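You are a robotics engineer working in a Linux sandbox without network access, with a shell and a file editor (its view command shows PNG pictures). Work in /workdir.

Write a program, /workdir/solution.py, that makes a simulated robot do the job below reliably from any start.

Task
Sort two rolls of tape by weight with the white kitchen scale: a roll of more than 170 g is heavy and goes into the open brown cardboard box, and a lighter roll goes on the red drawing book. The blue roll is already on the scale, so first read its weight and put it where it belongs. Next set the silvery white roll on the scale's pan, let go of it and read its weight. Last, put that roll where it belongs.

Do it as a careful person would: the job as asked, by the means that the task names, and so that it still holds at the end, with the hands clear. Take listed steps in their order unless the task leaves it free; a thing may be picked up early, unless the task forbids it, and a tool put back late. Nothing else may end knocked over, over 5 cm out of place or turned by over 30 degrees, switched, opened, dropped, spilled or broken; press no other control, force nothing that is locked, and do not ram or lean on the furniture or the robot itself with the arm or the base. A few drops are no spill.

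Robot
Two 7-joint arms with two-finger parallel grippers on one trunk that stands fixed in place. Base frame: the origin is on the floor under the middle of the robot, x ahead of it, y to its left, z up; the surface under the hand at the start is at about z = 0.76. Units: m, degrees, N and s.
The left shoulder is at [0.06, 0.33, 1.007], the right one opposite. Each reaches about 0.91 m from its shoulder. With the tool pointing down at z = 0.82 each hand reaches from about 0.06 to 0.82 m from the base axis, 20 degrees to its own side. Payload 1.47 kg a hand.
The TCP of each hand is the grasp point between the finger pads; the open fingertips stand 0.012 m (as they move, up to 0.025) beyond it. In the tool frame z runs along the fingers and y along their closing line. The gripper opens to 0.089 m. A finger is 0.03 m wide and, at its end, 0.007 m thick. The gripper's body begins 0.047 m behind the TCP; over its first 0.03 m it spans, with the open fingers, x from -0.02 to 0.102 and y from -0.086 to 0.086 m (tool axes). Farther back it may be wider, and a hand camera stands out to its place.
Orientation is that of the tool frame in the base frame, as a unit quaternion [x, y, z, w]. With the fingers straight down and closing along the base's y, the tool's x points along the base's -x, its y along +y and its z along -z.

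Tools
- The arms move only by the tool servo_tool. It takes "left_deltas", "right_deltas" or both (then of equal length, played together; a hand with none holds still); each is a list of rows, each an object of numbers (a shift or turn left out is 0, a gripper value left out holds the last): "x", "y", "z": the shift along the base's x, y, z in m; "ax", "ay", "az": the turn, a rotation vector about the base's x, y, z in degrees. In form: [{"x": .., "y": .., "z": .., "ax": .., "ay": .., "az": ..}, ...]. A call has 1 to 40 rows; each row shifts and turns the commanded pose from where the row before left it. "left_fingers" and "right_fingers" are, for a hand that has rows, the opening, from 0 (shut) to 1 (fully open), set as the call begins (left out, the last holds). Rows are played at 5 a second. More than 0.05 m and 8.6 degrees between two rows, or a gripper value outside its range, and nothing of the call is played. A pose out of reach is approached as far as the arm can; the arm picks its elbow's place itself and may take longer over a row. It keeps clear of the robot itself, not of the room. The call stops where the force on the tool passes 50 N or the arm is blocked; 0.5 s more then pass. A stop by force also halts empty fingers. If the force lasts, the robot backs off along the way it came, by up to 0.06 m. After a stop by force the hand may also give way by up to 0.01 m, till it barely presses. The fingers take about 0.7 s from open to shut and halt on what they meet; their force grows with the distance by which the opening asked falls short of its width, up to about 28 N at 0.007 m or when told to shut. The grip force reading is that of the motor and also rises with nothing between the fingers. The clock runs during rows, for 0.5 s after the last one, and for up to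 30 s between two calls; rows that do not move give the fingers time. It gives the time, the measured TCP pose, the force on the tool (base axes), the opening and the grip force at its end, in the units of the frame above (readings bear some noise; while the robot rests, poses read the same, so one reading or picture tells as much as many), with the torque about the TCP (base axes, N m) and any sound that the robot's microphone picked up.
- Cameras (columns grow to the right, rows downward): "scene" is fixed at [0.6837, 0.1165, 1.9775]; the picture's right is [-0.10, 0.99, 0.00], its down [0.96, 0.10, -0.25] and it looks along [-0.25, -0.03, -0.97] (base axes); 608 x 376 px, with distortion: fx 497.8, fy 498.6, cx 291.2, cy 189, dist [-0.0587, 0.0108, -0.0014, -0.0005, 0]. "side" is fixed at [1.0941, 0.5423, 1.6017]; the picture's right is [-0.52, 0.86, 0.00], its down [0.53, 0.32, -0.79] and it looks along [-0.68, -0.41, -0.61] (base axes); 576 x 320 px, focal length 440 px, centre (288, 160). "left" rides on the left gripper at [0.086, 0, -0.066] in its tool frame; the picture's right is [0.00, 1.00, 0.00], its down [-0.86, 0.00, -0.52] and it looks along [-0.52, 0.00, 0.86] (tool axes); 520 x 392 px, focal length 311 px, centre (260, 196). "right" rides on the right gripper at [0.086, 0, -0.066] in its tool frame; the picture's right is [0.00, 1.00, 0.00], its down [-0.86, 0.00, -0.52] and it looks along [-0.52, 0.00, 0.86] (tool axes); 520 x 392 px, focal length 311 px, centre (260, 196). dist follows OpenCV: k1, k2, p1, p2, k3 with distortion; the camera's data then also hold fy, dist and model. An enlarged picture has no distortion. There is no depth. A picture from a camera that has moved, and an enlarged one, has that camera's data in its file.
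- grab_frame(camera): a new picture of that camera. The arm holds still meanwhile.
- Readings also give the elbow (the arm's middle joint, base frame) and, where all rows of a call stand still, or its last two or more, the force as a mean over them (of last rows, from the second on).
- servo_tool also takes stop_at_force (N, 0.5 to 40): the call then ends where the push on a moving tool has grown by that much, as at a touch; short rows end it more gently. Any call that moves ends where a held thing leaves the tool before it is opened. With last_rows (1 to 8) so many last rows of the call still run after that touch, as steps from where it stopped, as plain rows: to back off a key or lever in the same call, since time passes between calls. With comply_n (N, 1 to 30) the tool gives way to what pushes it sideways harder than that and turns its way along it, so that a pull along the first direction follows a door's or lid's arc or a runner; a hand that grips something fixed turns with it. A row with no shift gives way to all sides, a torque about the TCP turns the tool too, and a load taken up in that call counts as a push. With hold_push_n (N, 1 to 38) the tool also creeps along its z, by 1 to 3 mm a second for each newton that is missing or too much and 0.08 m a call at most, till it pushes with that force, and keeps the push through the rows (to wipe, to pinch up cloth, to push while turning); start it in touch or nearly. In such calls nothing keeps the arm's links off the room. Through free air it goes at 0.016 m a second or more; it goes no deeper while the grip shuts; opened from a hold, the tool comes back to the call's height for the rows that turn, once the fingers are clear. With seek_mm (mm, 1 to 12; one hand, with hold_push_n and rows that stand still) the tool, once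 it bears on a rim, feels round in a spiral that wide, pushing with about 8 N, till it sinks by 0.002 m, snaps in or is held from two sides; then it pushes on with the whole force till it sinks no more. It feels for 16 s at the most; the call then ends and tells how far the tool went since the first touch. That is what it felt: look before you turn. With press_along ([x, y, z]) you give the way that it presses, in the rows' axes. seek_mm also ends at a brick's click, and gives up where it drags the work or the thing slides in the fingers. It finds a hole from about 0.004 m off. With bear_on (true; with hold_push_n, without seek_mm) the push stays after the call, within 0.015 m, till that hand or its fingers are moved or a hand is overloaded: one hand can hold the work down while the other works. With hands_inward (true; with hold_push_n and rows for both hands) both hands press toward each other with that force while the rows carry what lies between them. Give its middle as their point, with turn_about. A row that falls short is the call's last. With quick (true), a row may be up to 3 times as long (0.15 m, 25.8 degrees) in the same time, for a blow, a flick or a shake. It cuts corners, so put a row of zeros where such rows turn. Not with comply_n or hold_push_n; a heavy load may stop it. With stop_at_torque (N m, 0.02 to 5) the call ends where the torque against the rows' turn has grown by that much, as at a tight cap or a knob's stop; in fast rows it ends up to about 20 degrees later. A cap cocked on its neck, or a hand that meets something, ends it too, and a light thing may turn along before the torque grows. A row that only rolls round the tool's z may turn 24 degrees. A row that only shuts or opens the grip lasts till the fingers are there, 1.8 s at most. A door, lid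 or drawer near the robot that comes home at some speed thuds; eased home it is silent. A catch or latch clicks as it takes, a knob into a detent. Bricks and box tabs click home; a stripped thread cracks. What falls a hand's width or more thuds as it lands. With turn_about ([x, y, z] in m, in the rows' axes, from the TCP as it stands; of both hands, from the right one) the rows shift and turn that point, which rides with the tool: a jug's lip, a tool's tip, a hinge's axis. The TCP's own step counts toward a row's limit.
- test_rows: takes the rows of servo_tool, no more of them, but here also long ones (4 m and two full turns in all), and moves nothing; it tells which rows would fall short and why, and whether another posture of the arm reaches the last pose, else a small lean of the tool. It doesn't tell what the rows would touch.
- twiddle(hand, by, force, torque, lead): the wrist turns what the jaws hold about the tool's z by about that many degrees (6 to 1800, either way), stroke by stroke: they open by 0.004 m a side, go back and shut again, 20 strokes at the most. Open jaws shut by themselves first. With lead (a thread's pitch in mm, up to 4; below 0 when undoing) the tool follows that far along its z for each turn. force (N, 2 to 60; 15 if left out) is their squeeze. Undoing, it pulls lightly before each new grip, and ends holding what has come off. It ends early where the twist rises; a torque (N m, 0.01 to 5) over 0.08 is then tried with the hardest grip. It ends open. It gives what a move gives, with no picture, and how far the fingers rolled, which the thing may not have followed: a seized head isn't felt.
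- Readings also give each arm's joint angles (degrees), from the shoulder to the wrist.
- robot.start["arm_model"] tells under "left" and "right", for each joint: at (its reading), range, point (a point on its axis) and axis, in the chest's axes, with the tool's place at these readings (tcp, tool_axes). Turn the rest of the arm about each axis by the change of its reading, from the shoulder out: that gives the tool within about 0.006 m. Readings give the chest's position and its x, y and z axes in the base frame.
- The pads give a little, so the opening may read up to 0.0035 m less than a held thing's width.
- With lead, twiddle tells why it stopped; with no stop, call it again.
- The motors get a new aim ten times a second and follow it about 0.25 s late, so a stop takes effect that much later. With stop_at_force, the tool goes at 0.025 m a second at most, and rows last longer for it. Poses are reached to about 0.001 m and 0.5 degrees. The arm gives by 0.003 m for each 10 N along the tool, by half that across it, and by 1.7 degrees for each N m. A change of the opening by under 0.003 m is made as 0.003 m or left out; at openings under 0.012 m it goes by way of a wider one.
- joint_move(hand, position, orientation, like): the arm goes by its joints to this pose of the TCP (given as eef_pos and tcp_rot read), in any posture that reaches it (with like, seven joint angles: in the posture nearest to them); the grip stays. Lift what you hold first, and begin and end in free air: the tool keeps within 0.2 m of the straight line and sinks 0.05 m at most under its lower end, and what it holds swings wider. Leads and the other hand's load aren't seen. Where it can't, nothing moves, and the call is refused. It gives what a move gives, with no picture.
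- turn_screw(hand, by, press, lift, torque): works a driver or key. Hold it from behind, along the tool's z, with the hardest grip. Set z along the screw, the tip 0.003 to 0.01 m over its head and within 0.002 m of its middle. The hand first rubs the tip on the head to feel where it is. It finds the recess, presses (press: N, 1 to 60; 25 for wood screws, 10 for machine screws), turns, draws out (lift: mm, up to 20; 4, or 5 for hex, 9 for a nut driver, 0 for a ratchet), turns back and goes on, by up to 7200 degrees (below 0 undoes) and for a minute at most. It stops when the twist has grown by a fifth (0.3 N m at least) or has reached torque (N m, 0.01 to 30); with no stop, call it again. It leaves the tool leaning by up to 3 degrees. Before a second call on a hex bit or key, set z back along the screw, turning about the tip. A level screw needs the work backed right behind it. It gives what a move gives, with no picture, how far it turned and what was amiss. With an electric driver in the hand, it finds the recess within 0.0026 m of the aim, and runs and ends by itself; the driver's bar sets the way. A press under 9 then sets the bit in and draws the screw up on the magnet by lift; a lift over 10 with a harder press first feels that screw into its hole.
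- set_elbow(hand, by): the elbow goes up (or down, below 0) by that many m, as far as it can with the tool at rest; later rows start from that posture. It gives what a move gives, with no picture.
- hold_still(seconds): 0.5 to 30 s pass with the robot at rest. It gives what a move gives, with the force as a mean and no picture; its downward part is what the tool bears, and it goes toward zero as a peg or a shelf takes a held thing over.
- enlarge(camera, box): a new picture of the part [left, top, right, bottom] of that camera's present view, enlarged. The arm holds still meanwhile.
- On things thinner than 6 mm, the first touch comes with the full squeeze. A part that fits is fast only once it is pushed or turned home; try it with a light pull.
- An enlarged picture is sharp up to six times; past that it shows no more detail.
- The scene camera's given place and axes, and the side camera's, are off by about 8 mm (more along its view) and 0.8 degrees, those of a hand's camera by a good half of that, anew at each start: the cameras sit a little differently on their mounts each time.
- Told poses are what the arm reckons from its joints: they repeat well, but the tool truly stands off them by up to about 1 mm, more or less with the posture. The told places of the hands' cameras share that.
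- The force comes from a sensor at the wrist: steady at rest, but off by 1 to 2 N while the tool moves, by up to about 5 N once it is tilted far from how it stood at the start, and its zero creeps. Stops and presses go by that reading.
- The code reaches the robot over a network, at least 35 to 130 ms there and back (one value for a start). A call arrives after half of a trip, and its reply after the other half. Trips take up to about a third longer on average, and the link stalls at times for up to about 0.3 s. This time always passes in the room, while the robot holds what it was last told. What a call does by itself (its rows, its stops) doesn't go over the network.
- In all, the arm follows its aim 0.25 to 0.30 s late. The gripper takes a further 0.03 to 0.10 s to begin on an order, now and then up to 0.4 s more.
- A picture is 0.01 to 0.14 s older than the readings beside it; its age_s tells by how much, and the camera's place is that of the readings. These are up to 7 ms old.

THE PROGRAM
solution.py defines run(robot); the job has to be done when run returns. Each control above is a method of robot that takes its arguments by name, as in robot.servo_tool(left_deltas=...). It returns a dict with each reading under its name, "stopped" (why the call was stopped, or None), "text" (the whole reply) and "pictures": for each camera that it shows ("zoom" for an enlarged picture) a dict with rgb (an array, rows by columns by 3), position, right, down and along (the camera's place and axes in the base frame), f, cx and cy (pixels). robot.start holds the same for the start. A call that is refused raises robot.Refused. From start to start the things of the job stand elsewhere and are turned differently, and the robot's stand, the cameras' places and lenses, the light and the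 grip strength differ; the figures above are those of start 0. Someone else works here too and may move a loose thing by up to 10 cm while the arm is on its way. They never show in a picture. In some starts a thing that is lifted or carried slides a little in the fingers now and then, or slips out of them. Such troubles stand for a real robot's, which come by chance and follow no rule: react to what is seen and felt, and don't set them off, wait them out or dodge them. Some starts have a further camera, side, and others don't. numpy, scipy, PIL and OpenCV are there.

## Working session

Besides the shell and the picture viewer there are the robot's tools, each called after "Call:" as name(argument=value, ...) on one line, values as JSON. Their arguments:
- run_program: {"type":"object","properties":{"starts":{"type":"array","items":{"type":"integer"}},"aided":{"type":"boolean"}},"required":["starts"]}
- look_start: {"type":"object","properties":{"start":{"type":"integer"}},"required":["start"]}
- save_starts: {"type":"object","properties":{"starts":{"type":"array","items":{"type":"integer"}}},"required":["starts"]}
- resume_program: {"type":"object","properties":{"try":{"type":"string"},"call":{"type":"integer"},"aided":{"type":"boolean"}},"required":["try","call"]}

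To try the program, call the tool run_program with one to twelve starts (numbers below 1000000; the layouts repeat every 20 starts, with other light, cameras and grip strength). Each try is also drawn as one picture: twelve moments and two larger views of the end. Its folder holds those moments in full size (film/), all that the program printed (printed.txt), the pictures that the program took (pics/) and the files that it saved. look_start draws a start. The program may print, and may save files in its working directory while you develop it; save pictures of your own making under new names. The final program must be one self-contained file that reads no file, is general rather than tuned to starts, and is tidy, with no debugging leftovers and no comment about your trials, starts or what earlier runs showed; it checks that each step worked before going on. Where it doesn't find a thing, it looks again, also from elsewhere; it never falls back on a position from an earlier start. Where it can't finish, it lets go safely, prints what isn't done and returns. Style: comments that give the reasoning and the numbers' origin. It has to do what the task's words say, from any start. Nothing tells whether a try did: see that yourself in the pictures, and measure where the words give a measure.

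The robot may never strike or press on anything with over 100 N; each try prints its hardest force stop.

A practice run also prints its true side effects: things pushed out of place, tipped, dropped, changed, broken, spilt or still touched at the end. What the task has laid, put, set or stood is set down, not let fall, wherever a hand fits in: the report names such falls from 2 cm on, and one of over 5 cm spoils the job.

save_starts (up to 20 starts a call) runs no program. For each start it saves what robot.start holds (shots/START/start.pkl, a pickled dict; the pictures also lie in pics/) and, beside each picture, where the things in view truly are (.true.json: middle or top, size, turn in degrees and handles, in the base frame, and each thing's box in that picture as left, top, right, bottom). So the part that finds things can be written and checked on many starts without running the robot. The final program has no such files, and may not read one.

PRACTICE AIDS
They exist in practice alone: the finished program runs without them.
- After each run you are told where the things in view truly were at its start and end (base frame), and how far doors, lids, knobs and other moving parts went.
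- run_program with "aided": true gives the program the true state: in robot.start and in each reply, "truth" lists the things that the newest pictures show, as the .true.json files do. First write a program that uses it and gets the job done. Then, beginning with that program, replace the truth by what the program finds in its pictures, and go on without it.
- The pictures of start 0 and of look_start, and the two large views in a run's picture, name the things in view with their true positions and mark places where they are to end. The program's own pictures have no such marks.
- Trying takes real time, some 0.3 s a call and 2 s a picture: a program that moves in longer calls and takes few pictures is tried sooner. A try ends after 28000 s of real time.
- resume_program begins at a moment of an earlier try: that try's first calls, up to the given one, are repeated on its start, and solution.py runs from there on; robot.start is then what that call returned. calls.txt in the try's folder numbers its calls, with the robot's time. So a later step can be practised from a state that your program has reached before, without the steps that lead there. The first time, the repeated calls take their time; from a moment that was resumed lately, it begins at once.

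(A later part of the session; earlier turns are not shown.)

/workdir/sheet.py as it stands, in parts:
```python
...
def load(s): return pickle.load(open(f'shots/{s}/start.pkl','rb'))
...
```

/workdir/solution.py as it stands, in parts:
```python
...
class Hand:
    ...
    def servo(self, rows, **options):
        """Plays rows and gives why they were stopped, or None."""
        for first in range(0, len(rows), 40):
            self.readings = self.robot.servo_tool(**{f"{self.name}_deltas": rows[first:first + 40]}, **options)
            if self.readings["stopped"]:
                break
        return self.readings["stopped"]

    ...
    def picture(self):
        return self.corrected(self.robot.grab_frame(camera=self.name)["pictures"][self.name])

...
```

View /workdir/pics/check.png

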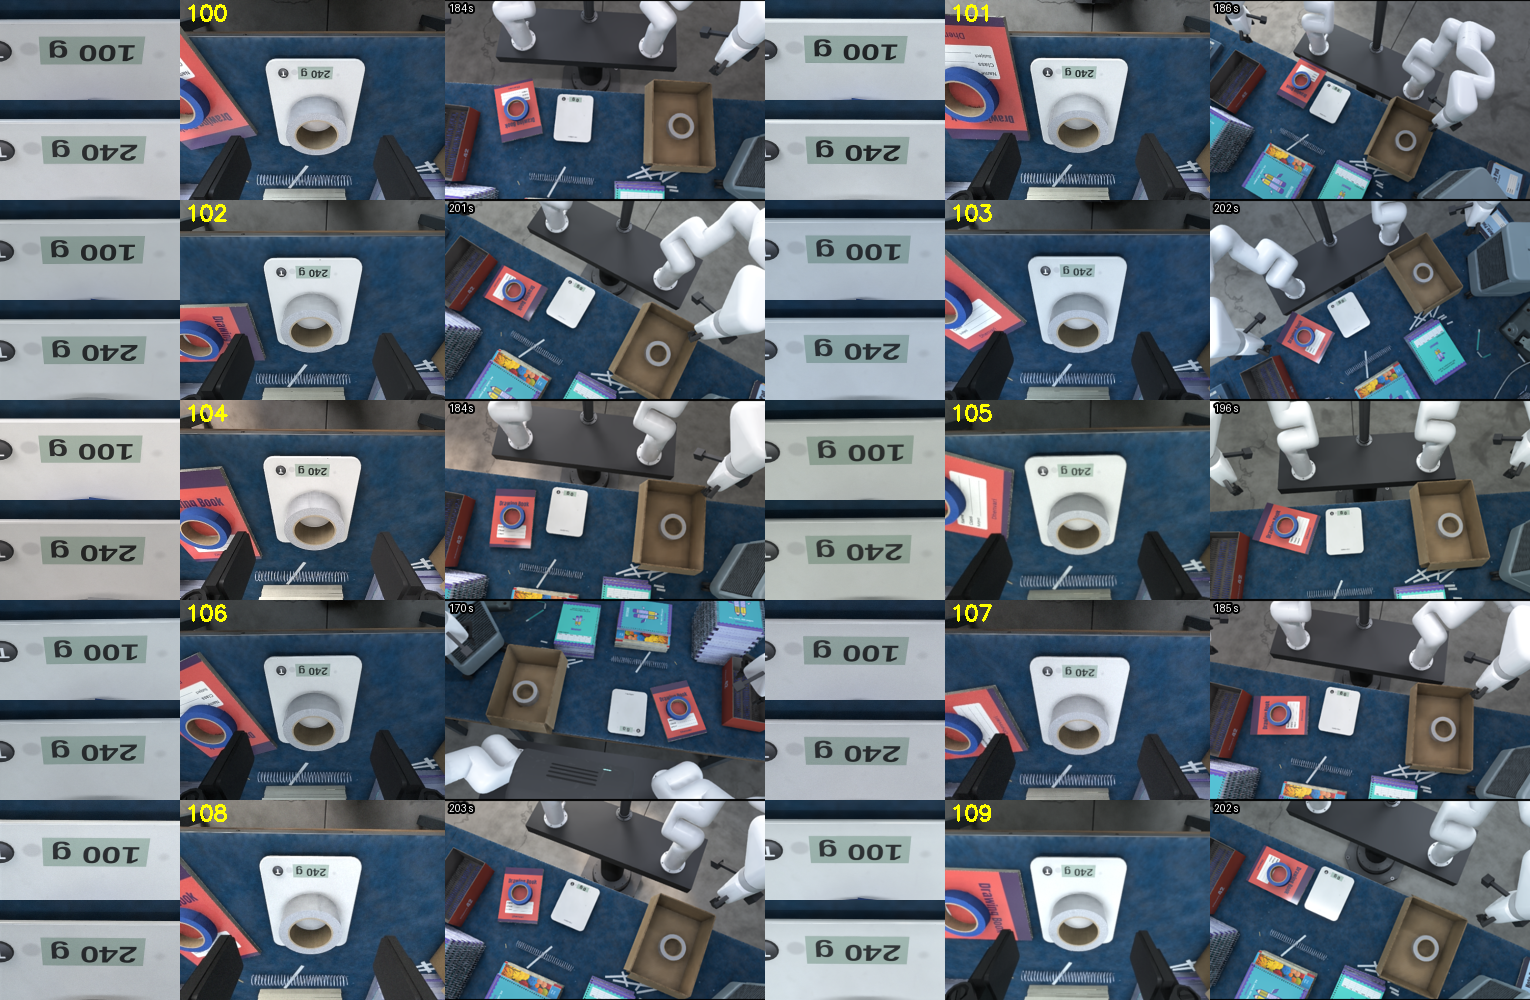

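Call:
run_program(starts=[110,111,112,113,114,115,116,117,118,119])

```text
start 110: the program ran to its end; ended at 174 s after 123 calls; force stops 0; side effects: none; picture: runs/017_start110/film.png
truly, at the start (base frame, m): masking tape middle [0.378, -0.03, 0.79], turned -90.0 degrees; drawing book middle [0.43, -0.295, 0.765], turned 40.0 degrees; duct tape middle [0.333, 0.196, 0.784], turned -81.0 degrees; kitchen scale pan top [0.378, -0.03, 0.778], turned -90.0 degrees; open cardboard box middle [0.382, 0.427, 0.84], turned 0.0 degrees; kitchen scale tare button middle [0.274, -0.085, 0.779], slid to -0.0 (shut 0.0, open 0.002); kitchen scale middle [0.36, -0.03, 0.769], turned -90.0 degrees
truly, at the end (base frame, m): masking tape middle [0.431, -0.293, 0.783], turned -131.0 degrees; drawing book middle [0.43, -0.295, 0.765], turned 40.0 degrees; duct tape middle [0.333, 0.196, 0.784], turned -81.0 degrees; kitchen scale pan top [0.378, -0.03, 0.778], turned -90.0 degrees; open cardboard box middle [0.385, 0.426, 0.84], turned 0.0 degrees; kitchen scale middle [0.36, -0.03, 0.769], turned -90.0 degrees; paper offcut middle [0.583, 0.291, 0.76], its own corners [[0.55, 0.352, 0.76], [0.608, 0.225, 0.76], [0.616, 0.229, 0.76], [0.559, 0.356, 0.76]], 100% lying open; kitchen scale tare button middle [0.274, -0.085, 0.779], slid to -0.0 (shut 0.0, open 0.002); paper offcut middle [0.587, 0.313, 0.76], its own corners [[0.61, 0.339, 0.76], [0.558, 0.293, 0.76], [0.564, 0.286, 0.76], [0.616, 0.332, 0.76]], 100% lying open; paper offcut middle [0.562, 0.39, 0.76], its own corners [[0.615, 0.379, 0.76], [0.511, 0.41, 0.76], [0.509, 0.401, 0.76], [0.612, 0.37, 0.76]], 100% lying open; paper offcut middle [0.589, 0.362, 0.76], its own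 corners [[0.561, 0.459, 0.76], [0.608, 0.264, 0.76], [0.617, 0.266, 0.76], [0.57, 0.461, 0.76]], 100% lying open; paper offcut middle [0.578, 0.451, 0.76], its own corners [[0.531, 0.518, 0.76], [0.618, 0.38, 0.76], [0.626, 0.385, 0.76], [0.539, 0.523, 0.76]], 100% lying open
truly, parts that move: kitchen scale tare button slides from 0 (shut) to 2 (open) mm: -0 at the start, -0 to -0 on the way, -0 at the end; fan rotor turns from 0 (shut) to 360 (open) degrees: -0 at the start, -0 to -0 on the way, -0 at the end
The blue roll weighs 100 g.
Looking from where the hand is, as the left hand fell short (out of reach).
Looking from where the hand is, as the left hand fell short (out of reach).
Looking from where the hand is, as the left hand fell short (out of reach).
Looking from where the hand is, as the left hand fell short (out of reach).
Looking from where the hand is, as the right hand fell short (out of reach).
Trying again, as the left hand fell short (stopped in row 8 (left hand): the arm was blocked; the commanded pose is now the measured one).
Looking from where the hand is, as the left hand fell short (out of reach).
Looking from where the hand is, as the left hand fell short (out of reach).
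Trying again, as the left hand fell short (out of reach).
Looking from where the hand is, as the left hand fell short (out of reach).
Looking from where the hand is, as the left hand fell short (out of reach).
Trying again, as the left hand fell short (out of reach).
Looking from where the hand is, as the left hand fell short (out of reach).
Looking from where the hand is, as the left hand fell short (out of reach).
Trying again, as the left hand fell short (out of reach).
Looking from where the hand is, as the left hand fell short (out of reach).
Looking from where the hand is, as the left hand fell short (out of reach).
Trying again, as the left hand fell short (out of reach).
Looking from where the hand is, as the left hand fell short (out of reach).
Looking from where the hand is, as the left hand fell short (out of reach).
Trying again, as the left hand fell short (out of reach).
Looking from where the hand is, as the left hand fell short (out of reach).
Looking from where the hand is, as the left hand fell short (out of reach).
Trying again, as the left hand fell short (out of reach).
Looking from where the hand is, as the left hand fell short (out of reach).
Looking from where the hand is, as the left hand fell short (out of reach).
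Trying again, as the left hand fell short (out of reach).
Stopped: can't get the silvery roll to the scale. Not done: weigh the silvery roll, put the silvery roll away, check the result.

start 111: the program ran to its end; ended at 184 s after 105 calls; force stops 0; side effects: none; picture: runs/017_start111/film.png
truly, at the start (base frame, m): masking tape middle [0.378, -0.08, 0.79], turned -90.0 degrees; drawing book middle [0.375, -0.337, 0.765], turned -83.0 degrees; duct tape middle [0.274, 0.12, 0.784], turned -63.0 degrees; kitchen scale pan top [0.378, -0.08, 0.778], turned -90.0 degrees; open cardboard box middle [0.382, 0.377, 0.84], turned 0.0 degrees; kitchen scale middle [0.36, -0.08, 0.769], turned -90.0 degrees; kitchen scale tare button middle [0.274, -0.135, 0.779], slid to -0.0 (shut 0.0, open 0.002); paper offcut middle [0.583, 0.24, 0.76], its own corners [[0.55, 0.302, 0.76], [0.608, 0.175, 0.76], [0.616, 0.179, 0.76], [0.559, 0.306, 0.76]], 100% lying open; paper offcut middle [0.587, 0.262, 0.76], its own corners [[0.61, 0.289, 0.76], [0.557, 0.243, 0.76], [0.564, 0.236, 0.76], [0.616, 0.282, 0.76]], 100% lying open; paper offcut middle [0.589, 0.312, 0.76], its own corners [[0.561, 0.408, 0.76], [0.608, 0.214, 0.76], [0.617, 0.216, 0.76], [0.57, 0.411, 0.76]], 100% lying open
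truly, at the end (base frame, m): masking tape middle [0.374, -0.336, 0.783], turned -139.0 degrees; drawing book middle [0.375, -0.337, 0.765], turned -83.0 degrees; duct tape middle [0.377, 0.408, 0.79], turned -14.0 degrees; kitchen scale pan top [0.378, -0.08, 0.778], turned -90.0 degrees; open cardboard box middle [0.382, 0.377, 0.84], turned 0.0 degrees; fan rotor middle [0.557, 0.698, 1.022], turned to -0.0 degrees (shut 0.0, open 360.0); castor fan middle [0.585, 0.747, 0.999], turned -120.0 degrees
truly, parts that move: kitchen scale tare button slides from 0 (shut) to 2 (open) mm: -0 at the start, -0 to -0 on the way, -0 at the end; fan rotor turns from 0 (shut) to 360 (open) degrees: -0 at the start, -0 to -0 on the way, -0 at the end; first castor fork turns from 0 (shut) to 360 (open) degrees: -0 at the start, -0 to -0 on the way, -0 at the end; second castor wheel turns from 0 (shut) to 360 (open) degrees: 0 at the start, 0 to 0 on the way, 0 at the end; first castor wheel turns from 0 (shut) to 360 (open) degrees: -0 at the start, -0 to -0 on the way, -0 at the end; second castor fork turns from 0 (shut) to 360 (open) degrees: -0 at the start, -0 to -0 on the way, -0 at the end
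The blue roll weighs 100 g.
The silvery roll weighs 240 g.
Both rolls are sorted.

start 112: the program ran to its end; ended at 205 s after 116 calls; force stops 0; side effects: none; picture: runs/017_start112/film.png
truly, at the start (base frame, m): masking tape middle [0.428, -0.03, 0.79], turned -90.0 degrees; drawing book middle [0.461, -0.334, 0.765], turned -79.0 degrees; duct tape middle [0.496, 0.192, 0.784], turned 82.0 degrees; kitchen scale pan top [0.428, -0.03, 0.778], turned -90.0 degrees; open cardboard box middle [0.432, 0.427, 0.84], turned 0.0 degrees; kitchen scale tare button middle [0.324, -0.085, 0.779], slid to -0.0 (shut 0.0, open 0.002); paper offcut middle [0.612, 0.39, 0.76], its own corners [[0.665, 0.379, 0.76], [0.561, 0.41, 0.76], [0.559, 0.401, 0.76], [0.662, 0.37, 0.76]], 100% lying open; kitchen scale middle [0.41, -0.03, 0.769], turned -90.0 degrees
truly, at the end (base frame, m): masking tape middle [0.456, -0.332, 0.783], turned -128.0 degrees; drawing book middle [0.461, -0.334, 0.765], turned -79.0 degrees; duct tape middle [0.427, 0.455, 0.79], turned 119.0 degrees; kitchen scale pan top [0.428, -0.03, 0.778], turned -90.0 degrees; open cardboard box middle [0.432, 0.427, 0.84], turned 0.0 degrees; fan rotor middle [0.607, 0.748, 1.022], turned to -0.0 degrees (shut 0.0, open 360.0)
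truly, parts that move: kitchen scale tare button slides from 0 (shut) to 2 (open) mm: -0 at the start, -0 to -0 on the way, -0 at the end; fan rotor turns from 0 (shut) to 360 (open) degrees: -0 at the start, -0 to -0 on the way, -0 at the end; first castor fork turns from 0 (shut) to 360 (open) degrees: -0 at the start, -0 to -0 on the way, -0 at the end; first castor wheel turns from 0 (shut) to 360 (open) degrees: -0 at the start, -0 to -0 on the way, -0 at the end; second castor fork turns from 0 (shut) to 360 (open) degrees: -0 at the start, -0 to -0 on the way, -0 at the end; second castor wheel turns from 0 (shut) to 360 (open) degrees: 0 at the start, 0 to 0 on the way, 0 at the end
The blue roll weighs 100 g.
Trying again, as the silvery roll isn't where it was.
The silvery roll weighs 240 g.
Both rolls are sorted.

start 113: the program ran to its end; ended at 194 s after 114 calls; force stops 0; side effects: none; picture: runs/017_start113/film.png
truly, at the start (base frame, m): masking tape middle [0.428, -0.08, 0.79], turned -90.0 degrees; drawing book middle [0.505, -0.348, 0.765], turned 170.0 degrees; duct tape middle [0.383, 0.082, 0.784], turned -84.0 degrees; kitchen scale pan top [0.428, -0.08, 0.778], turned -90.0 degrees; open cardboard box middle [0.409, 0.354, 0.84], turned 178.0 degrees
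truly, at the end (base frame, m): masking tape middle [0.505, -0.347, 0.783], turned -136.0 degrees; drawing book middle [0.505, -0.348, 0.765], turned 170.0 degrees; duct tape middle [0.41, 0.385, 0.79], turned -51.0 degrees; kitchen scale pan top [0.428, -0.08, 0.778], turned -90.0 degrees; open cardboard box middle [0.409, 0.354, 0.84], turned 178.0 degrees; fan rotor middle [0.607, 0.698, 1.022], turned to -0.0 degrees (shut 0.0, open 360.0); fan dial middle [0.634, 0.745, 1.195], turned to 0.0 degrees (shut 0.0, open 90.0)
truly, parts that move: fan rotor turns from 0 (shut) to 360 (open) degrees: -0 at the start, -0 to -0 on the way, -0 at the end; fan dial turns from 0 (shut) to 90 (open) degrees: 0 at the start, 0 to 0 on the way, 0 at the end; kitchen scale tare button slides from 0 (shut) to 2 (open) mm: -0 at the start, -0 to -0 on the way, -0 at the end; notebook cover turns from 0 (shut) to 180 (open) degrees: -0 at the start, -0 to -0 on the way, -0 at the end; first castor fork turns from 0 (shut) to 360 (open) degrees: -0 at the start, -0 to -0 on the way, -0 at the end; first castor wheel turns from 0 (shut) to 360 (open) degrees: -0 at the start, -0 to -0 on the way, -0 at the end; second castor fork turns from 0 (shut) to 360 (open) degrees: -0 at the start, -0 to -0 on the way, -0 at the end; second castor wheel turns from 0 (shut) to 360 (open) degrees: 0 at the start, 0 to 0 on the way, 0 at the end
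The blue roll weighs 100 g.
Trying again, as the silvery roll isn't where it was.
The silvery roll weighs 240 g.
Both rolls are sorted.

start 114: the program ran to its end; ended at 194 s after 115 calls; force stops 0; side effects: none; picture: runs/017_start114/film.png
truly, at the start (base frame, m): masking tape middle [0.478, -0.08, 0.79], turned -90.0 degrees; drawing book middle [0.474, -0.381, 0.765], turned 72.0 degrees; duct tape middle [0.576, 0.096, 0.784], turned 1.0 degrees; kitchen scale pan top [0.478, -0.08, 0.778], turned -90.0 degrees; open cardboard box middle [0.482, 0.377, 0.84], turned 0.0 degrees; kitchen scale tare button middle [0.374, -0.135, 0.779], slid to -0.0 (shut 0.0, open 0.002); kitchen scale middle [0.46, -0.08, 0.769], turned -90.0 degrees
truly, at the end (base frame, m): masking tape middle [0.475, -0.379, 0.783], turned -136.0 degrees; drawing book middle [0.474, -0.381, 0.765], turned 72.0 degrees; duct tape middle [0.478, 0.406, 0.79], turned 33.0 degrees; kitchen scale pan top [0.478, -0.08, 0.778], turned -90.0 degrees; open cardboard box middle [0.482, 0.377, 0.84], turned 0.0 degrees; fan rotor middle [0.657, 0.698, 1.022], turned to -0.0 degrees (shut 0.0, open 360.0)
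truly, parts that move: kitchen scale tare button slides from 0 (shut) to 2 (open) mm: -0 at the start, -0 to -0 on the way, -0 at the end; fan rotor turns from 0 (shut) to 360 (open) degrees: -0 at the start, -0 to -0 on the way, -0 at the end; first castor fork turns from 0 (shut) to 360 (open) degrees: -0 at the start, -0 to -0 on the way, -0 at the end; first castor wheel turns from 0 (shut) to 360 (open) degrees: -0 at the start, -0 to -0 on the way, -0 at the end; second castor fork turns from 0 (shut) to 360 (open) degrees: -0 at the start, -0 to -0 on the way, -0 at the end; second castor wheel turns from 0 (shut) to 360 (open) degrees: 0 at the start, 0 to 0 on the way, 0 at the end
The blue roll weighs 100 g.
The silvery roll weighs 240 g.
Both rolls are sorted.

start 115: the program ran to its end; ended at 193 s after 105 calls; force stops 0; side effects: none; picture: runs/017_start115/film.png
truly, at the start (base frame, m): masking tape middle [0.428, -0.08, 0.79], turned -90.0 degrees; drawing book middle [0.375, -0.35, 0.765], turned -162.0 degrees; duct tape middle [0.506, 0.119, 0.784], turned -32.0 degrees; kitchen scale pan top [0.428, -0.08, 0.778], turned -90.0 degrees; open cardboard box middle [0.432, 0.377, 0.84], turned 0.0 degrees; kitchen scale tare button middle [0.324, -0.135, 0.779], slid to -0.0 (shut 0.0, open 0.002); kitchen scale middle [0.41, -0.08, 0.769], turned -90.0 degrees
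truly, at the end (base frame, m): masking tape middle [0.377, -0.351, 0.783], turned -129.0 degrees; drawing book middle [0.375, -0.35, 0.765], turned -162.0 degrees; duct tape middle [0.43, 0.407, 0.79], turned -22.0 degrees; kitchen scale pan top [0.428, -0.08, 0.778], turned -90.0 degrees; open cardboard box middle [0.432, 0.377, 0.84], turned 0.0 degrees; fan rotor middle [0.607, 0.698, 1.022], turned to -0.0 degrees (shut 0.0, open 360.0)
truly, parts that move: kitchen scale tare button slides from 0 (shut) to 2 (open) mm: -0 at the start, -0 to -0 on the way, -0 at the end; fan rotor turns from 0 (shut) to 360 (open) degrees: -0 at the start, -0 to -0 on the way, -0 at the end; first castor fork turns from 0 (shut) to 360 (open) degrees: -0 at the start, -0 to -0 on the way, -0 at the end; first castor wheel turns from 0 (shut) to 360 (open) degrees: -0 at the start, -0 to -0 on the way, -0 at the end; second castor fork turns from 0 (shut) to 360 (open) degrees: -0 at the start, -0 to -0 on the way, -0 at the end; second castor wheel turns from 0 (shut) to 360 (open) degrees: 0 at the start, 0 to 0 on the way, 0 at the end
The blue roll weighs 100 g.
The silvery roll weighs 240 g.
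Both rolls are sorted.

start 116: the program ran to its end; ended at 174 s after 103 calls; force stops 0; side effects: none; picture: runs/017_start116/film.png
truly, at the start (base frame, m): masking tape middle [0.378, -0.08, 0.79], turned -90.0 degrees; drawing book middle [0.415, -0.354, 0.765], turned -96.0 degrees; duct tape middle [0.441, 0.139, 0.784], turned 155.0 degrees; kitchen scale pan top [0.378, -0.08, 0.778], turned -90.0 degrees; open cardboard box middle [0.382, 0.377, 0.84], turned 0.0 degrees; kitchen scale middle [0.36, -0.08, 0.769], turned -90.0 degrees; kitchen scale tare button middle [0.274, -0.135, 0.779], slid to -0.0 (shut 0.0, open 0.002)
truly, at the end (base frame, m): masking tape middle [0.415, -0.352, 0.783], turned -132.0 degrees; drawing book middle [0.415, -0.354, 0.765], turned -96.0 degrees; duct tape middle [0.377, 0.407, 0.79], turned -154.0 degrees; kitchen scale pan top [0.378, -0.08, 0.778], turned -90.0 degrees; open cardboard box middle [0.382, 0.377, 0.84], turned 0.0 degrees; fan rotor middle [0.557, 0.698, 1.022], turned to -0.0 degrees (shut 0.0, open 360.0); castor fan middle [0.585, 0.747, 0.999], turned -120.0 degrees
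truly, parts that move: kitchen scale tare button slides from 0 (shut) to 2 (open) mm: -0 at the start, -0 to -0 on the way, -0 at the end; fan rotor turns from 0 (shut) to 360 (open) degrees: -0 at the start, -0 to -0 on the way, -0 at the end; first castor fork turns from 0 (shut) to 360 (open) degrees: -0 at the start, -0 to -0 on the way, -0 at the end; first castor wheel turns from 0 (shut) to 360 (open) degrees: -0 at the start, -0 to -0 on the way, -0 at the end; second castor fork turns from 0 (shut) to 360 (open) degrees: -0 at the start, -0 to -0 on the way, -0 at the end
The blue roll weighs 100 g.
The silvery roll weighs 240 g.
Both rolls are sorted.

start 117: the program ran to its end; ended at 191 s after 105 calls; force stops 0; side effects: none; picture: runs/017_start117/film.png
truly, at the start (base frame, m): masking tape middle [0.428, -0.08, 0.79], turned -90.0 degrees; drawing book middle [0.504, -0.365, 0.765], turned 89.0 degrees; duct tape middle [0.4, 0.108, 0.784], turned -91.0 degrees; kitchen scale pan top [0.428, -0.08, 0.778], turned -90.0 degrees; open cardboard box middle [0.432, 0.377, 0.84], turned 0.0 degrees; kitchen scale tare button middle [0.324, -0.135, 0.779], slid to -0.0 (shut 0.0, open 0.002); kitchen scale middle [0.41, -0.08, 0.769], turned -90.0 degrees
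truly, at the end (base frame, m): masking tape middle [0.501, -0.363, 0.783], turned -147.0 degrees; drawing book middle [0.504, -0.365, 0.765], turned 89.0 degrees; duct tape middle [0.427, 0.409, 0.79], turned -72.0 degrees; kitchen scale pan top [0.428, -0.08, 0.778], turned -90.0 degrees; open cardboard box middle [0.432, 0.377, 0.84], turned 0.0 degrees; fan rotor middle [0.607, 0.698, 1.022], turned to -0.0 degrees (shut 0.0, open 360.0)
truly, parts that move: kitchen scale tare button slides from 0 (shut) to 2 (open) mm: -0 at the start, -0 to -0 on the way, -0 at the end; fan rotor turns from 0 (shut) to 360 (open) degrees: -0 at the start, -0 to -0 on the way, -0 at the end; notebook cover turns from 0 (shut) to 180 (open) degrees: -0 at the start, -0 to -0 on the way, -0 at the end; second castor fork turns from 0 (shut) to 360 (open) degrees: -0 at the start, -0 to -0 on the way, -0 at the end; second castor wheel turns from 0 (shut) to 360 (open) degrees: 0 at the start, 0 to 0 on the way, 0 at the end
The blue roll weighs 100 g.
The silvery roll weighs 240 g.
Both rolls are sorted.

start 118: the program ran to its end; ended at 192 s after 105 calls; force stops 0; side effects: none; picture: runs/017_start118/film.png
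truly, at the start (base frame, m): masking tape middle [0.428, -0.03, 0.79], turned -90.0 degrees; drawing book middle [0.379, -0.27, 0.765], turned -99.0 degrees; duct tape middle [0.357, 0.151, 0.784], turned -121.0 degrees; kitchen scale pan top [0.428, -0.03, 0.778], turned -90.0 degrees; open cardboard box middle [0.432, 0.427, 0.84], turned 0.0 degrees; kitchen scale middle [0.41, -0.03, 0.769], turned -90.0 degrees; kitchen scale tare button middle [0.324, -0.085, 0.779], slid to -0.0 (shut 0.0, open 0.002)
truly, at the end (base frame, m): masking tape middle [0.379, -0.27, 0.783], turned -138.0 degrees; drawing book middle [0.379, -0.27, 0.765], turned -99.0 degrees; duct tape middle [0.43, 0.455, 0.79], turned -83.0 degrees; kitchen scale pan top [0.428, -0.03, 0.778], turned -90.0 degrees; open cardboard box middle [0.432, 0.427, 0.84], turned 0.0 degrees; fan rotor middle [0.607, 0.748, 1.022], turned to -0.0 degrees (shut 0.0, open 360.0)
truly, parts that move: kitchen scale tare button slides from 0 (shut) to 2 (open) mm: -0 at the start, -0 to -0 on the way, -0 at the end; fan rotor turns from 0 (shut) to 360 (open) degrees: -0 at the start, -0 to -0 on the way, -0 at the end; first castor fork turns from 0 (shut) to 360 (open) degrees: -0 at the start, -0 to -0 on the way, -0 at the end; first castor wheel turns from 0 (shut) to 360 (open) degrees: -0 at the start, -0 to -0 on the way, -0 at the end; second castor fork turns from 0 (shut) to 360 (open) degrees: -0 at the start, -0 to -0 on the way, -0 at the end
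The blue roll weighs 100 g.
The silvery roll weighs 240 g.
Both rolls are sorted.

start 119: the program ran to its end; ended at 183 s after 105 calls; force stops 0; side effects: none; picture: runs/017_start119/film.png
truly, at the start (base frame, m): masking tape middle [0.478, -0.08, 0.79], turned -90.0 degrees; drawing book middle [0.556, -0.357, 0.765], turned -84.0 degrees; duct tape middle [0.495, 0.108, 0.784], turned 96.0 degrees; kitchen scale pan top [0.478, -0.08, 0.778], turned -90.0 degrees; open cardboard box middle [0.482, 0.377, 0.84], turned 0.0 degrees
truly, at the end (base frame, m): masking tape middle [0.556, -0.357, 0.783], turned -142.0 degrees; drawing book middle [0.556, -0.357, 0.765], turned -84.0 degrees; duct tape middle [0.478, 0.406, 0.79], turned 116.0 degrees; kitchen scale pan top [0.478, -0.08, 0.778], turned -90.0 degrees; open cardboard box middle [0.482, 0.377, 0.84], turned 0.0 degrees; fan rotor middle [0.657, 0.698, 1.022], turned to -0.0 degrees (shut 0.0, open 360.0)
truly, parts that move: fan rotor turns from 0 (shut) to 360 (open) degrees: -0 at the start, -0 to -0 on the way, -0 at the end; kitchen scale tare button slides from 0 (shut) to 2 (open) mm: -0 at the start, -0 to -0 on the way, -0 at the end; notebook cover turns from 0 (shut) to 180 (open) degrees: -0 at the start, -0 to -0 on the way, -0 at the end; second castor fork turns from 0 (shut) to 360 (open) degrees: -0 at the start, -0 to -0 on the way, -0 at the end; second castor wheel turns from 0 (shut) to 360 (open) degrees: 0 at the start, 0 to 0 on the way, 0 at the end
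The blue roll weighs 100 g.
The silvery roll weighs 240 g.
Both rolls are sorted.
```

```bash
cd /workdir; cmp solution.py final_v1.py && echo same; sed -n 1,75p runs/017_start110/calls.txt | tr '\n' ';' | sed 's/ s / /g; s/servo_tool/S/g; s/grab_frame/G/g'; echo; python - <<'E'
import json,glob,numpy as np
for f in sorted(glob.glob('runs/017_start110/pics/*left.json')):
    d=json.load(open(f)); print(f[-13:-5], np.round(d['position'],3), np.round(d['along'],2), np.round(d['right'],2))
E
```

```text
same
1 3.4 S;2 5.2 S;3 5.3 G;4 8.6 S;5 11.2 S;6 11.2 G;7 14.4 S;8 14.4 G;9 14.9 enlarge;10 16.4 hold_still;11 16.5 enlarge;12 20.1 S;13 22.6 S;14 22.6 G;15 25.9 S;16 25.9 G;17 31.6 S;18 31.7 G;19 33.4 S;20 33.5 G;21 34.7 S;22 34.8 G;23 36.8 S;24 36.8 G;25 41.1 S;26 44.5 S;27 44.6 G;28 47.0 S;29 47.1 G;30 49.5 S;31 49.6 G;32 53.0 S;33 53.0 G;34 55.8 S;35 55.8 G;36 57.7 S;37 57.8 G;38 62.4 S;39 62.5 G;40 63.5 S;41 66.5 S;42 67.7 S;43 69.1 S;44 71.5 S;45 75.4 S;46 78.4 S;47 79.4 S;48 80.8 S;49 82.0 S;50 83.8 S;51 83.9 G;52 85.9 S;53 85.9 G;54 88.5 S;55 88.5 G;56 91.3 S;57 91.3 G;58 95.9 S;59 98.3 S;60 101.0 S;61 101.0 G;62 103.5 S;63 103.6 G;64 105.9 S;65 106.0 G;66 108.3 S;67 108.4 G;68 110.2 S;69 111.2 S;70 111.3 G;71 114.1 S;72 114.1 G;73 116.5 S;74 116.5 G;75 118.9 S;
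000_left [0.237 0.33  1.234] [ 0.52  0.   -0.86] [-0.  1. -0.]
004_left [0.281 0.252 1.36 ] [ 0.37  0.06 -0.93] [-0.17  0.98 -0.  ]
018_left [0.317 0.146 1.159] [ 0.24  0.38 -0.89] [-0.85  0.53  0.  ]
020_left [0.318 0.145 1.159] [ 0.24  0.38 -0.89] [-0.85  0.53 -0.  ]
023_left [ 0.326 -0.004  1.041] [ 0.36 -0.15 -0.92] [0.4  0.92 0.01]
025_left [ 0.317 -0.026  1.066] [ 0.42 -0.01 -0.91] [0.03 1.   0.01]
027_left [ 0.317 -0.026  1.066] [ 0.42 -0.01 -0.91] [0.04 1.   0.01]
030_left [ 0.335 -0.014  1.041] [ 0.35 -0.15 -0.92] [ 0.39  0.92 -0.  ]
077_left [0.27  0.071 1.178] [ 0.34  0.31 -0.89] [-0.61  0.79  0.04]
080_left [0.28  0.251 1.361] [ 0.36  0.07 -0.93] [-0.18  0.98 -0.  ]
082_left [0.279 0.03  1.24 ] [ 0.37  0.06 -0.93] [-0.17  0.99  0.  ]
084_left [0.289 0.17  1.051] [ 0.32  0.21 -0.92] [-0.56  0.83 -0.  ]
088_left [0.281 0.134 1.064] [ 0.21  0.4  -0.89] [-0.84  0.53  0.04]
090_left [0.28  0.251 1.36 ] [ 0.36  0.07 -0.93] [-0.18  0.98  0.  ]
093_left [0.278 0.03  1.239] [ 0.37  0.06 -0.93] [-0.17  0.99 -0.  ]
095_left [0.289 0.168 1.051] [ 0.32  0.21 -0.92] [-0.55  0.83 -0.  ]
098_left [0.281 0.125 1.071] [ 0.23  0.38 -0.9 ] [-0.82  0.58  0.03]
101_left [0.28 0.25 1.36] [ 0.36  0.07 -0.93] [-0.18  0.98  0.  ]
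103_left [0.278 0.028 1.238] [ 0.38  0.07 -0.92] [-0.16  0.99  0.  ]
105_left [0.289 0.167 1.05 ] [ 0.32  0.21 -0.92] [-0.55  0.83 -0.  ]
109_left [0.281 0.126 1.068] [ 0.23  0.38 -0.9 ] [-0.83  0.56  0.03]
111_left [0.281 0.252 1.361] [ 0.36  0.07 -0.93] [-0.17  0.99  0.01]
113_left [0.278 0.029 1.239] [ 0.37  0.06 -0.93] [-0.16  0.99 -0.  ]
116_left [0.289 0.167 1.051] [ 0.32  0.21 -0.92] [-0.56  0.83 -0.  ]
119_left [0.281 0.13  1.065] [ 0.22  0.4  -0.89] [-0.84  0.55  0.04]
121_left [0.281 0.251 1.361] [ 0.36  0.06 -0.93] [-0.17  0.98 -0.  ]
124_left [0.278 0.03  1.239] [ 0.37  0.06 -0.93] [-0.16  0.99  0.  ]
126_left [0.289 0.167 1.05 ] [ 0.32  0.21 -0.92] [-0.56  0.83 -0.  ]
129_left [0.281 0.131 1.066] [ 0.22  0.39 -0.89] [-0.84  0.55  0.03]
132_left [0.282 0.252 1.36 ] [ 0.36  0.07 -0.93] [-0.17  0.98  0.  ]
134_left [0.278 0.029 1.238] [ 0.37  0.07 -0.93] [-0.16  0.99  0.  ]
136_left [0.289 0.168 1.052] [ 0.32  0.21 -0.92] [-0.55  0.83 -0.  ]
141_left [0.282 0.132 1.064] [ 0.22  0.39 -0.89] [-0.84  0.54  0.03]
143_left [0.281 0.251 1.36 ] [ 0.36  0.07 -0.93] [-0.17  0.99  0.  ]
145_left [0.278 0.029 1.239] [ 0.37  0.07 -0.93] [-0.16  0.99  0.  ]
147_left [0.29  0.167 1.051] [ 0.32  0.21 -0.92] [-0.55  0.83 -0.  ]
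```

View /workdir/runs/017_start110/film.png

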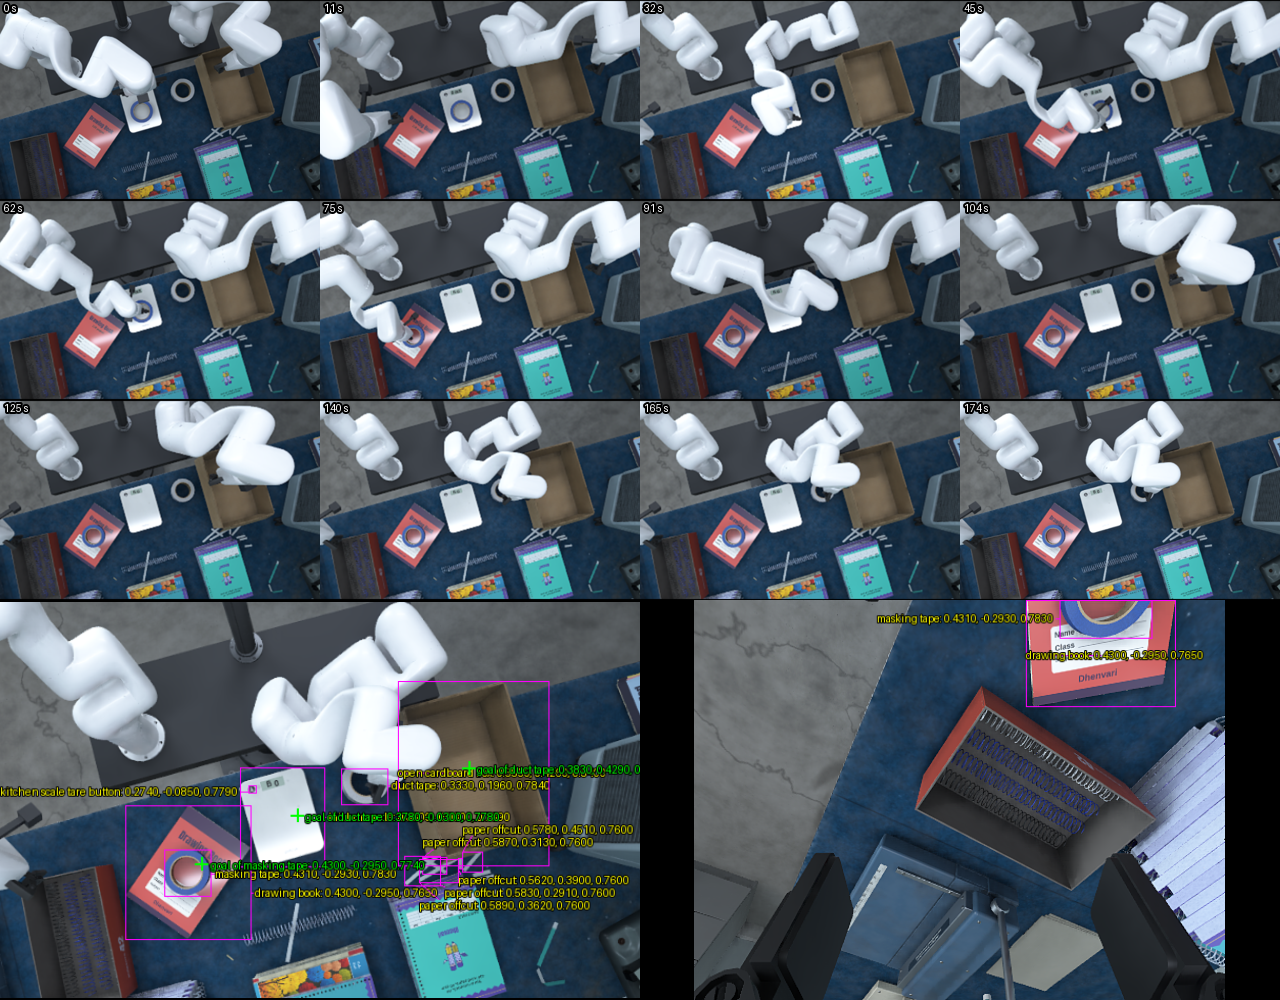

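Call:
save_starts(starts=[110])

```text
shots/110: start.pkl, pics/000_scene.true.json, pics/000_right.true.json, pics/000_left.true.json, pics/000_side.true.json
```

```bash
cd /workdir && ls shots | sort -n | tr '\n' ' '; python - <<'E'
import pickle,glob,os,numpy as np
for s in sorted(map(int,os.listdir('shots'))):
    if s>=20 and s%20!=10: continue
    d=pickle.load(open(f'shots/{s}/start.pkl','rb'))
    print(s,*[f"{np.round(d[h+'_eef_pos'],2)} {np.round(d[h+'_joint angles']).astype(int)} e{np.round(d[h+'_elbow'],2)} |" for h in('left','right')])
d=pickle.load(open('shots/0/start.pkl','rb'))
import json
for h in('left','right'):
    m=d['arm_model'][h]; print(h,{k:v for k,v in m.items() if k!='joints'})
    for j in m['joints']: print('  ',j)
E
```

```text
0 1 2 3 4 5 6 7 8 9 10 11 12 13 14 15 16 17 18 19 20 21 22 23 24 25 26 27 28 29 30 31 32 33 34 35 36 37 38 39 40 41 42 43 44 45 46 47 48 49 50 51 52 53 54 55 56 57 58 59 110 0 [0.33 0.21 1.15] [  74  -41  -29  115  -19  102 -132] e[0.04 0.49 1.26] | [ 0.38 -0.09  1.23] [  33   -6    4   80    0  107 -144] e[ 0.07 -0.32  1.3 ] |
1 [0.31 0.24 1.22] [  52  -35  -17  102  -10  111 -146] e[-0.01  0.44  1.28] | [ 0.32 -0.05  1.22] [  42  -12    4   87    1  105 -134] e[ 0.05 -0.33  1.3 ] |
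2 [0.29 0.26 1.18] [  58  -45  -20  115  -15  108 -141] e[-0.02  0.49  1.25] | [ 0.32 -0.04  1.14] [  44  -15    4  104    1   91 -132] e[ 0.04 -0.34  1.3 ] |
3 [0.36 0.16 1.15] [  69  -27  -27  109  -12   96 -137] e[0.05 0.43 1.29] | [ 0.36 -0.15  1.2 ] [  63  -21  -23   98   -8  102 -140] e[ 0.05 -0.39  1.3 ] |
4 [0.39 0.25 1.21] [  82  -33  -41   96  -22  109 -142] e[0.08 0.46 1.27] | [ 0.39 -0.07  1.15] [  34   -9    4   97    1   92 -142] e[ 0.06 -0.32  1.3 ] |
5 [0.36 0.16 1.17] [  68  -26  -26  106  -11   98 -138] e[0.05 0.42 1.29] | [ 0.36 -0.15  1.2 ] [  66  -22  -25   97   -9  103 -140] e[ 0.05 -0.4   1.3 ] |
6 [0.36 0.16 1.14] [  68  -28  -27  110  -12   95 -137] e[0.05 0.43 1.29] | [ 0.37 -0.13  1.14] [  60  -22  -21  109   -8   92 -140] e[ 0.04 -0.39  1.3 ] |
7 [0.33 0.22 1.14] [  56  -37  -20  118  -12   97 -142] e[-0.    0.45  1.27] | [ 0.38 -0.09  1.17] [  41  -11   -4   95   -1   96 -142] e[ 0.06 -0.34  1.3 ] |
8 [0.35 0.3  1.15] [  68  -45  -34  114  -24  104 -144] e[0.02 0.5  1.25] | [ 0.38 -0.09  1.17] [  44  -12   -6   97   -1   95 -142] e[ 0.06 -0.34  1.3 ] |
9 [0.33 0.21 1.23] [  54  -27  -18   97   -9  109 -145] e[0.02 0.41 1.29] | [ 0.37 -0.14  1.16] [  61  -21  -21  103   -8   96 -140] e[ 0.05 -0.39  1.3 ] |
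10 [0.32 0.23 1.21] [  49  -33  -16  103   -9  108 -147] e[-0.01  0.43  1.28] | [ 0.32 -0.04  1.14] [  42  -16    5  104    1   92 -133] e[ 0.03 -0.35  1.3 ] |
11 [0.31 0.24 1.21] [  60  -38  -21  106  -13  110 -142] e[0.01 0.46 1.27] | [ 0.39 -0.06  1.16] [  35   -8    4   93    1   95 -141] e[ 0.07 -0.32  1.3 ] |
12 [0.32 0.23 1.22] [  62  -34  -22  102  -13  110 -141] e[0.02 0.45 1.28] | [ 0.38 -0.09  1.14] [  44  -14   -6  103   -2   90 -142] e[ 0.05 -0.35  1.3 ] |
13 [0.34 0.19 1.17] [  72  -34  -28  108  -16  102 -135] e[0.05 0.46 1.28] | [ 0.38 -0.09  1.23] [  37   -6    0   79    0  107 -143] e[ 0.08 -0.32  1.3 ] |
14 [0.34 0.19 1.19] [  70  -32  -27  106  -15  104 -137] e[0.04 0.45 1.28] | [ 0.37 -0.12  1.14] [  53  -18  -15  106   -4   91 -141] e[ 0.05 -0.37  1.3 ] |
15 [0.32 0.23 1.17] [  75  -43  -28  112  -20  106 -132] e[0.04 0.5  1.25] | [ 0.31 -0.07  1.23] [  39  -13    5   86    1  107 -135] e[ 0.04 -0.34  1.3 ] |
16 [0.4  0.24 1.14] [  73  -34  -39  110  -21   97 -143] e[0.06 0.46 1.27] | [ 0.38 -0.07  1.19] [  34   -8    4   89    0   99 -142] e[ 0.07 -0.32  1.3 ] |
17 [0.36 0.16 1.16] [  52  -25  -16  108   -7   96 -143] e[0.02 0.4  1.29] | [ 0.38 -0.1   1.21] [  40  -10   -3   87   -1  103 -143] e[ 0.06 -0.33  1.3 ] |
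18 [0.34 0.31 1.16] [  51  -41  -26  115  -17  102 -154] e[-0.02  0.46  1.26] | [ 0.46 -0.05  1.14] [  24    4   12   85   -1   91 -144] e[ 0.12 -0.29  1.3 ] |
19 [0.34 0.19 1.21] [  72  -28  -28   98  -14  107 -137] e[0.05 0.43 1.29] | [ 0.37 -0.13  1.21] [  61  -17  -21   92   -6  104 -141] e[ 0.06 -0.37  1.3 ] |
30 [0.34 0.31 1.14] [  70  -50  -34  118  -26  105 -141] e[0.02 0.53 1.23] | [ 0.32 -0.02  1.15] [  44  -13    5  100    1   93 -131] e[ 0.05 -0.33  1.3 ] |
50 [0.4  0.38 1.16] [-68 -34  38 107  20 100 149] e[0.04 0.2  1.27] | [ 0.32 -0.01  1.21] [  47   -6    4   84    0  102 -129] e[ 0.07 -0.31  1.3 ] |
110 [0.32 0.33 1.17] [-58 -47  29 114  22 108 149] e[-0.01  0.16  1.24] | [ 0.32 -0.01  1.21] [  47   -6    4   83    0  103 -129] e[ 0.07 -0.31  1.3 ] |
left {'at': [74.45, -41.27, -29.2, 115.19, -19.18, 101.6, -132.33], 'range': [[-175.0, 175.0], [-116.0, 118.0], [-175.0, 175.0], [-3.0, 181.0], [-175.0, 175.0], [-95.0, 178.0], [-175.0, 175.0]], 'point': [[0.06, 0.33, 0.0], [0.06, 0.33, 0.0], [0.0082, 0.5162, 0.2202], [0.0421, 0.4899, 0.2504], [0.2769, 0.2699, 0.3911], [0.2769, 0.2699, 0.3911], [0.3281, 0.2137, 0.2941]], 'axis': [[0.0, 0.0, -1.0], [0.9634, 0.2681, 0.0], [0.1768, -0.6355, -0.7516], [0.7427, 0.5872, -0.3218], [-0.6597, 0.7241, -0.2012], [0.7392, 0.6735, 0.0001], [-0.0001, 0.0, 1.0]], 'slides': [False, False, False, False, False, False, False], 'tcp': [0.3281, 0.2137, 0.1443], 'tool_axes': [[-1.0, 0.0, -0.0001], [0.0, 1.0, 0.0], [0.0001, 0.0, -1.0]]}Traceback (most recent call last):
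  File "<stdin>", line 10, in <module>
KeyError: 'joints'
```

Call:
save_starts(starts=[200,201,202,203,204,205,206,207,208,209,210,211,212,213,214,215,216,217,218,219])

```text
shots/200: start.pkl, pics/000_scene.true.json, pics/000_right.true.json, pics/000_left.true.json, pics/000_side.true.json
shots/201: start.pkl, pics/000_scene.true.json, pics/000_right.true.json, pics/000_left.true.json, pics/000_side.true.json
shots/202: start.pkl, pics/000_scene.true.json, pics/000_right.true.json, pics/000_left.true.json, pics/000_side.true.json
shots/203: start.pkl, pics/000_scene.true.json, pics/000_right.true.json, pics/000_left.true.json, pics/000_side.true.json
shots/204: start.pkl, pics/000_scene.true.json, pics/000_right.true.json, pics/000_left.true.json, pics/000_side.true.json
shots/205: start.pkl, pics/000_scene.true.json, pics/000_right.true.json, pics/000_left.true.json, pics/000_side.true.json
shots/206: start.pkl, pics/000_scene.true.json, pics/000_right.true.json, pics/000_left.true.json, pics/000_side.true.json
shots/207: start.pkl, pics/000_scene.true.json, pics/000_right.true.json, pics/000_left.true.json, pics/000_side.true.json
shots/208: start.pkl, pics/000_scene.true.json, pics/000_right.true.json, pics/000_left.true.json, pics/000_side.true.json
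shots/209: start.pkl, pics/000_scene.true.json, pics/000_right.true.json, pics/000_left.true.json, pics/000_side.true.json
shots/210: start.pkl, pics/000_scene.true.json, pics/000_right.true.json, pics/000_left.true.json, pics/000_side.true.json
shots/211: start.pkl, pics/000_scene.true.json, pics/000_right.true.json, pics/000_left.true.json, pics/000_side.true.json
shots/212: start.pkl, pics/000_scene.true.json, pics/000_right.true.json, pics/000_left.true.json, pics/000_side.true.json
shots/213: start.pkl, pics/000_scene.true.json, pics/000_right.true.json, pics/000_left.true.json, pics/000_side.true.json
shots/214: start.pkl, pics/000_scene.true.json, pics/000_right.true.json, pics/000_left.true.json, pics/000_side.true.json
shots/215: start.pkl, pics/000_scene.true.json, pics/000_right.true.json, pics/000_left.true.json, pics/000_side.true.json
shots/216: start.pkl, pics/000_scene.true.json, pics/000_right.true.json, pics/000_left.true.json, pics/000_side.true.json
shots/217: start.pkl, pics/000_scene.true.json, pics/000_right.true.json, pics/000_left.true.json, pics/000_side.true.json
shots/218: start.pkl, pics/000_scene.true.json, pics/000_right.true.json, pics/000_left.true.json, pics/000_side.true.json
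shots/219: start.pkl, pics/000_scene.true.json, pics/000_right.true.json, pics/000_left.true.json, pics/000_side.true.json
```

Call:
save_starts(starts=[220,221,222,223,224,225,226,227,228,229,230,231,232,233,234,235,236,237,238,239])

```text
shots/220: start.pkl, pics/000_scene.true.json, pics/000_right.true.json, pics/000_left.true.json, pics/000_side.true.json
shots/221: start.pkl, pics/000_scene.true.json, pics/000_right.true.json, pics/000_left.true.json, pics/000_side.true.json
shots/222: start.pkl, pics/000_scene.true.json, pics/000_right.true.json, pics/000_left.true.json, pics/000_side.true.json
shots/223: start.pkl, pics/000_scene.true.json, pics/000_right.true.json, pics/000_left.true.json, pics/000_side.true.json
shots/224: start.pkl, pics/000_scene.true.json, pics/000_right.true.json, pics/000_left.true.json, pics/000_side.true.json
shots/225: start.pkl, pics/000_scene.true.json, pics/000_right.true.json, pics/000_left.true.json, pics/000_side.true.json
shots/226: start.pkl, pics/000_scene.true.json, pics/000_right.true.json, pics/000_left.true.json, pics/000_side.true.json
shots/227: start.pkl, pics/000_scene.true.json, pics/000_right.true.json, pics/000_left.true.json, pics/000_side.true.json
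shots/228: start.pkl, pics/000_scene.true.json, pics/000_right.true.json, pics/000_left.true.json, pics/000_side.true.json
shots/229: start.pkl, pics/000_scene.true.json, pics/000_right.true.json, pics/000_left.true.json, pics/000_side.true.json
shots/230: start.pkl, pics/000_scene.true.json, pics/000_right.true.json, pics/000_left.true.json, pics/000_side.true.json
shots/231: start.pkl, pics/000_scene.true.json, pics/000_right.true.json, pics/000_left.true.json, pics/000_side.true.json
shots/232: start.pkl, pics/000_scene.true.json, pics/000_right.true.json, pics/000_left.true.json, pics/000_side.true.json
shots/233: start.pkl, pics/000_scene.true.json, pics/000_right.true.json, pics/000_left.true.json, pics/000_side.true.json
shots/234: start.pkl, pics/000_scene.true.json, pics/000_right.true.json, pics/000_left.true.json, pics/000_side.true.json
shots/235: start.pkl, pics/000_scene.true.json, pics/000_right.true.json, pics/000_left.true.json, pics/000_side.true.json
shots/236: start.pkl, pics/000_scene.true.json, pics/000_right.true.json, pics/000_left.true.json, pics/000_side.true.json
shots/237: start.pkl, pics/000_scene.true.json, pics/000_right.true.json, pics/000_left.true.json, pics/000_side.true.json
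shots/238: start.pkl, pics/000_scene.true.json, pics/000_right.true.json, pics/000_left.true.json, pics/000_side.true.json
shots/239: start.pkl, pics/000_scene.true.json, pics/000_right.true.json, pics/000_left.true.json, pics/000_side.true.json
```

Call:
save_starts(starts=[250,270,290,310,330,350,248,268,288,258,278,298,242,262,244,264,247,252,241,256])

```text
shots/250: start.pkl, pics/000_scene.true.json, pics/000_right.true.json, pics/000_left.true.json, pics/000_side.true.json
shots/270: start.pkl, pics/000_scene.true.json, pics/000_right.true.json, pics/000_left.true.json, pics/000_side.true.json
shots/290: start.pkl, pics/000_scene.true.json, pics/000_right.true.json, pics/000_left.true.json, pics/000_side.true.json
shots/310: start.pkl, pics/000_scene.true.json, pics/000_right.true.json, pics/000_left.true.json, pics/000_side.true.json
shots/330: start.pkl, pics/000_scene.true.json, pics/000_right.true.json, pics/000_left.true.json, pics/000_side.true.json
shots/350: start.pkl, pics/000_scene.true.json, pics/000_right.true.json, pics/000_left.true.json, pics/000_side.true.json
shots/248: start.pkl, pics/000_scene.true.json, pics/000_right.true.json, pics/000_left.true.json, pics/000_side.true.json
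shots/268: start.pkl, pics/000_scene.true.json, pics/000_right.true.json, pics/000_left.true.json, pics/000_side.true.json
shots/288: start.pkl, pics/000_scene.true.json, pics/000_right.true.json, pics/000_left.true.json, pics/000_side.true.json
shots/258: start.pkl, pics/000_scene.true.json, pics/000_right.true.json, pics/000_left.true.json, pics/000_side.true.json
shots/278: start.pkl, pics/000_scene.true.json, pics/000_right.true.json, pics/000_left.true.json, pics/000_side.true.json
shots/298: start.pkl, pics/000_scene.true.json, pics/000_right.true.json, pics/000_left.true.json, pics/000_side.true.json
shots/242: start.pkl, pics/000_scene.true.json, pics/000_right.true.json, pics/000_left.true.json, pics/000_side.true.json
shots/262: start.pkl, pics/000_scene.true.json, pics/000_right.true.json, pics/000_left.true.json, pics/000_side.true.json
shots/244: start.pkl, pics/000_scene.true.json, pics/000_right.true.json, pics/000_left.true.json, pics/000_side.true.json
shots/264: start.pkl, pics/000_scene.true.json, pics/000_right.true.json, pics/000_left.true.json, pics/000_side.true.json
shots/247: start.pkl, pics/000_scene.true.json, pics/000_right.true.json, pics/000_left.true.json, pics/000_side.true.json
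shots/252: start.pkl, pics/000_scene.true.json, pics/000_right.true.json, pics/000_left.true.json, pics/000_side.true.json
shots/241: start.pkl, pics/000_scene.true.json, pics/000_right.true.json, pics/000_left.true.json, pics/000_side.true.json
shots/256: start.pkl, pics/000_scene.true.json, pics/000_right.true.json, pics/000_left.true.json, pics/000_side.true.json
```

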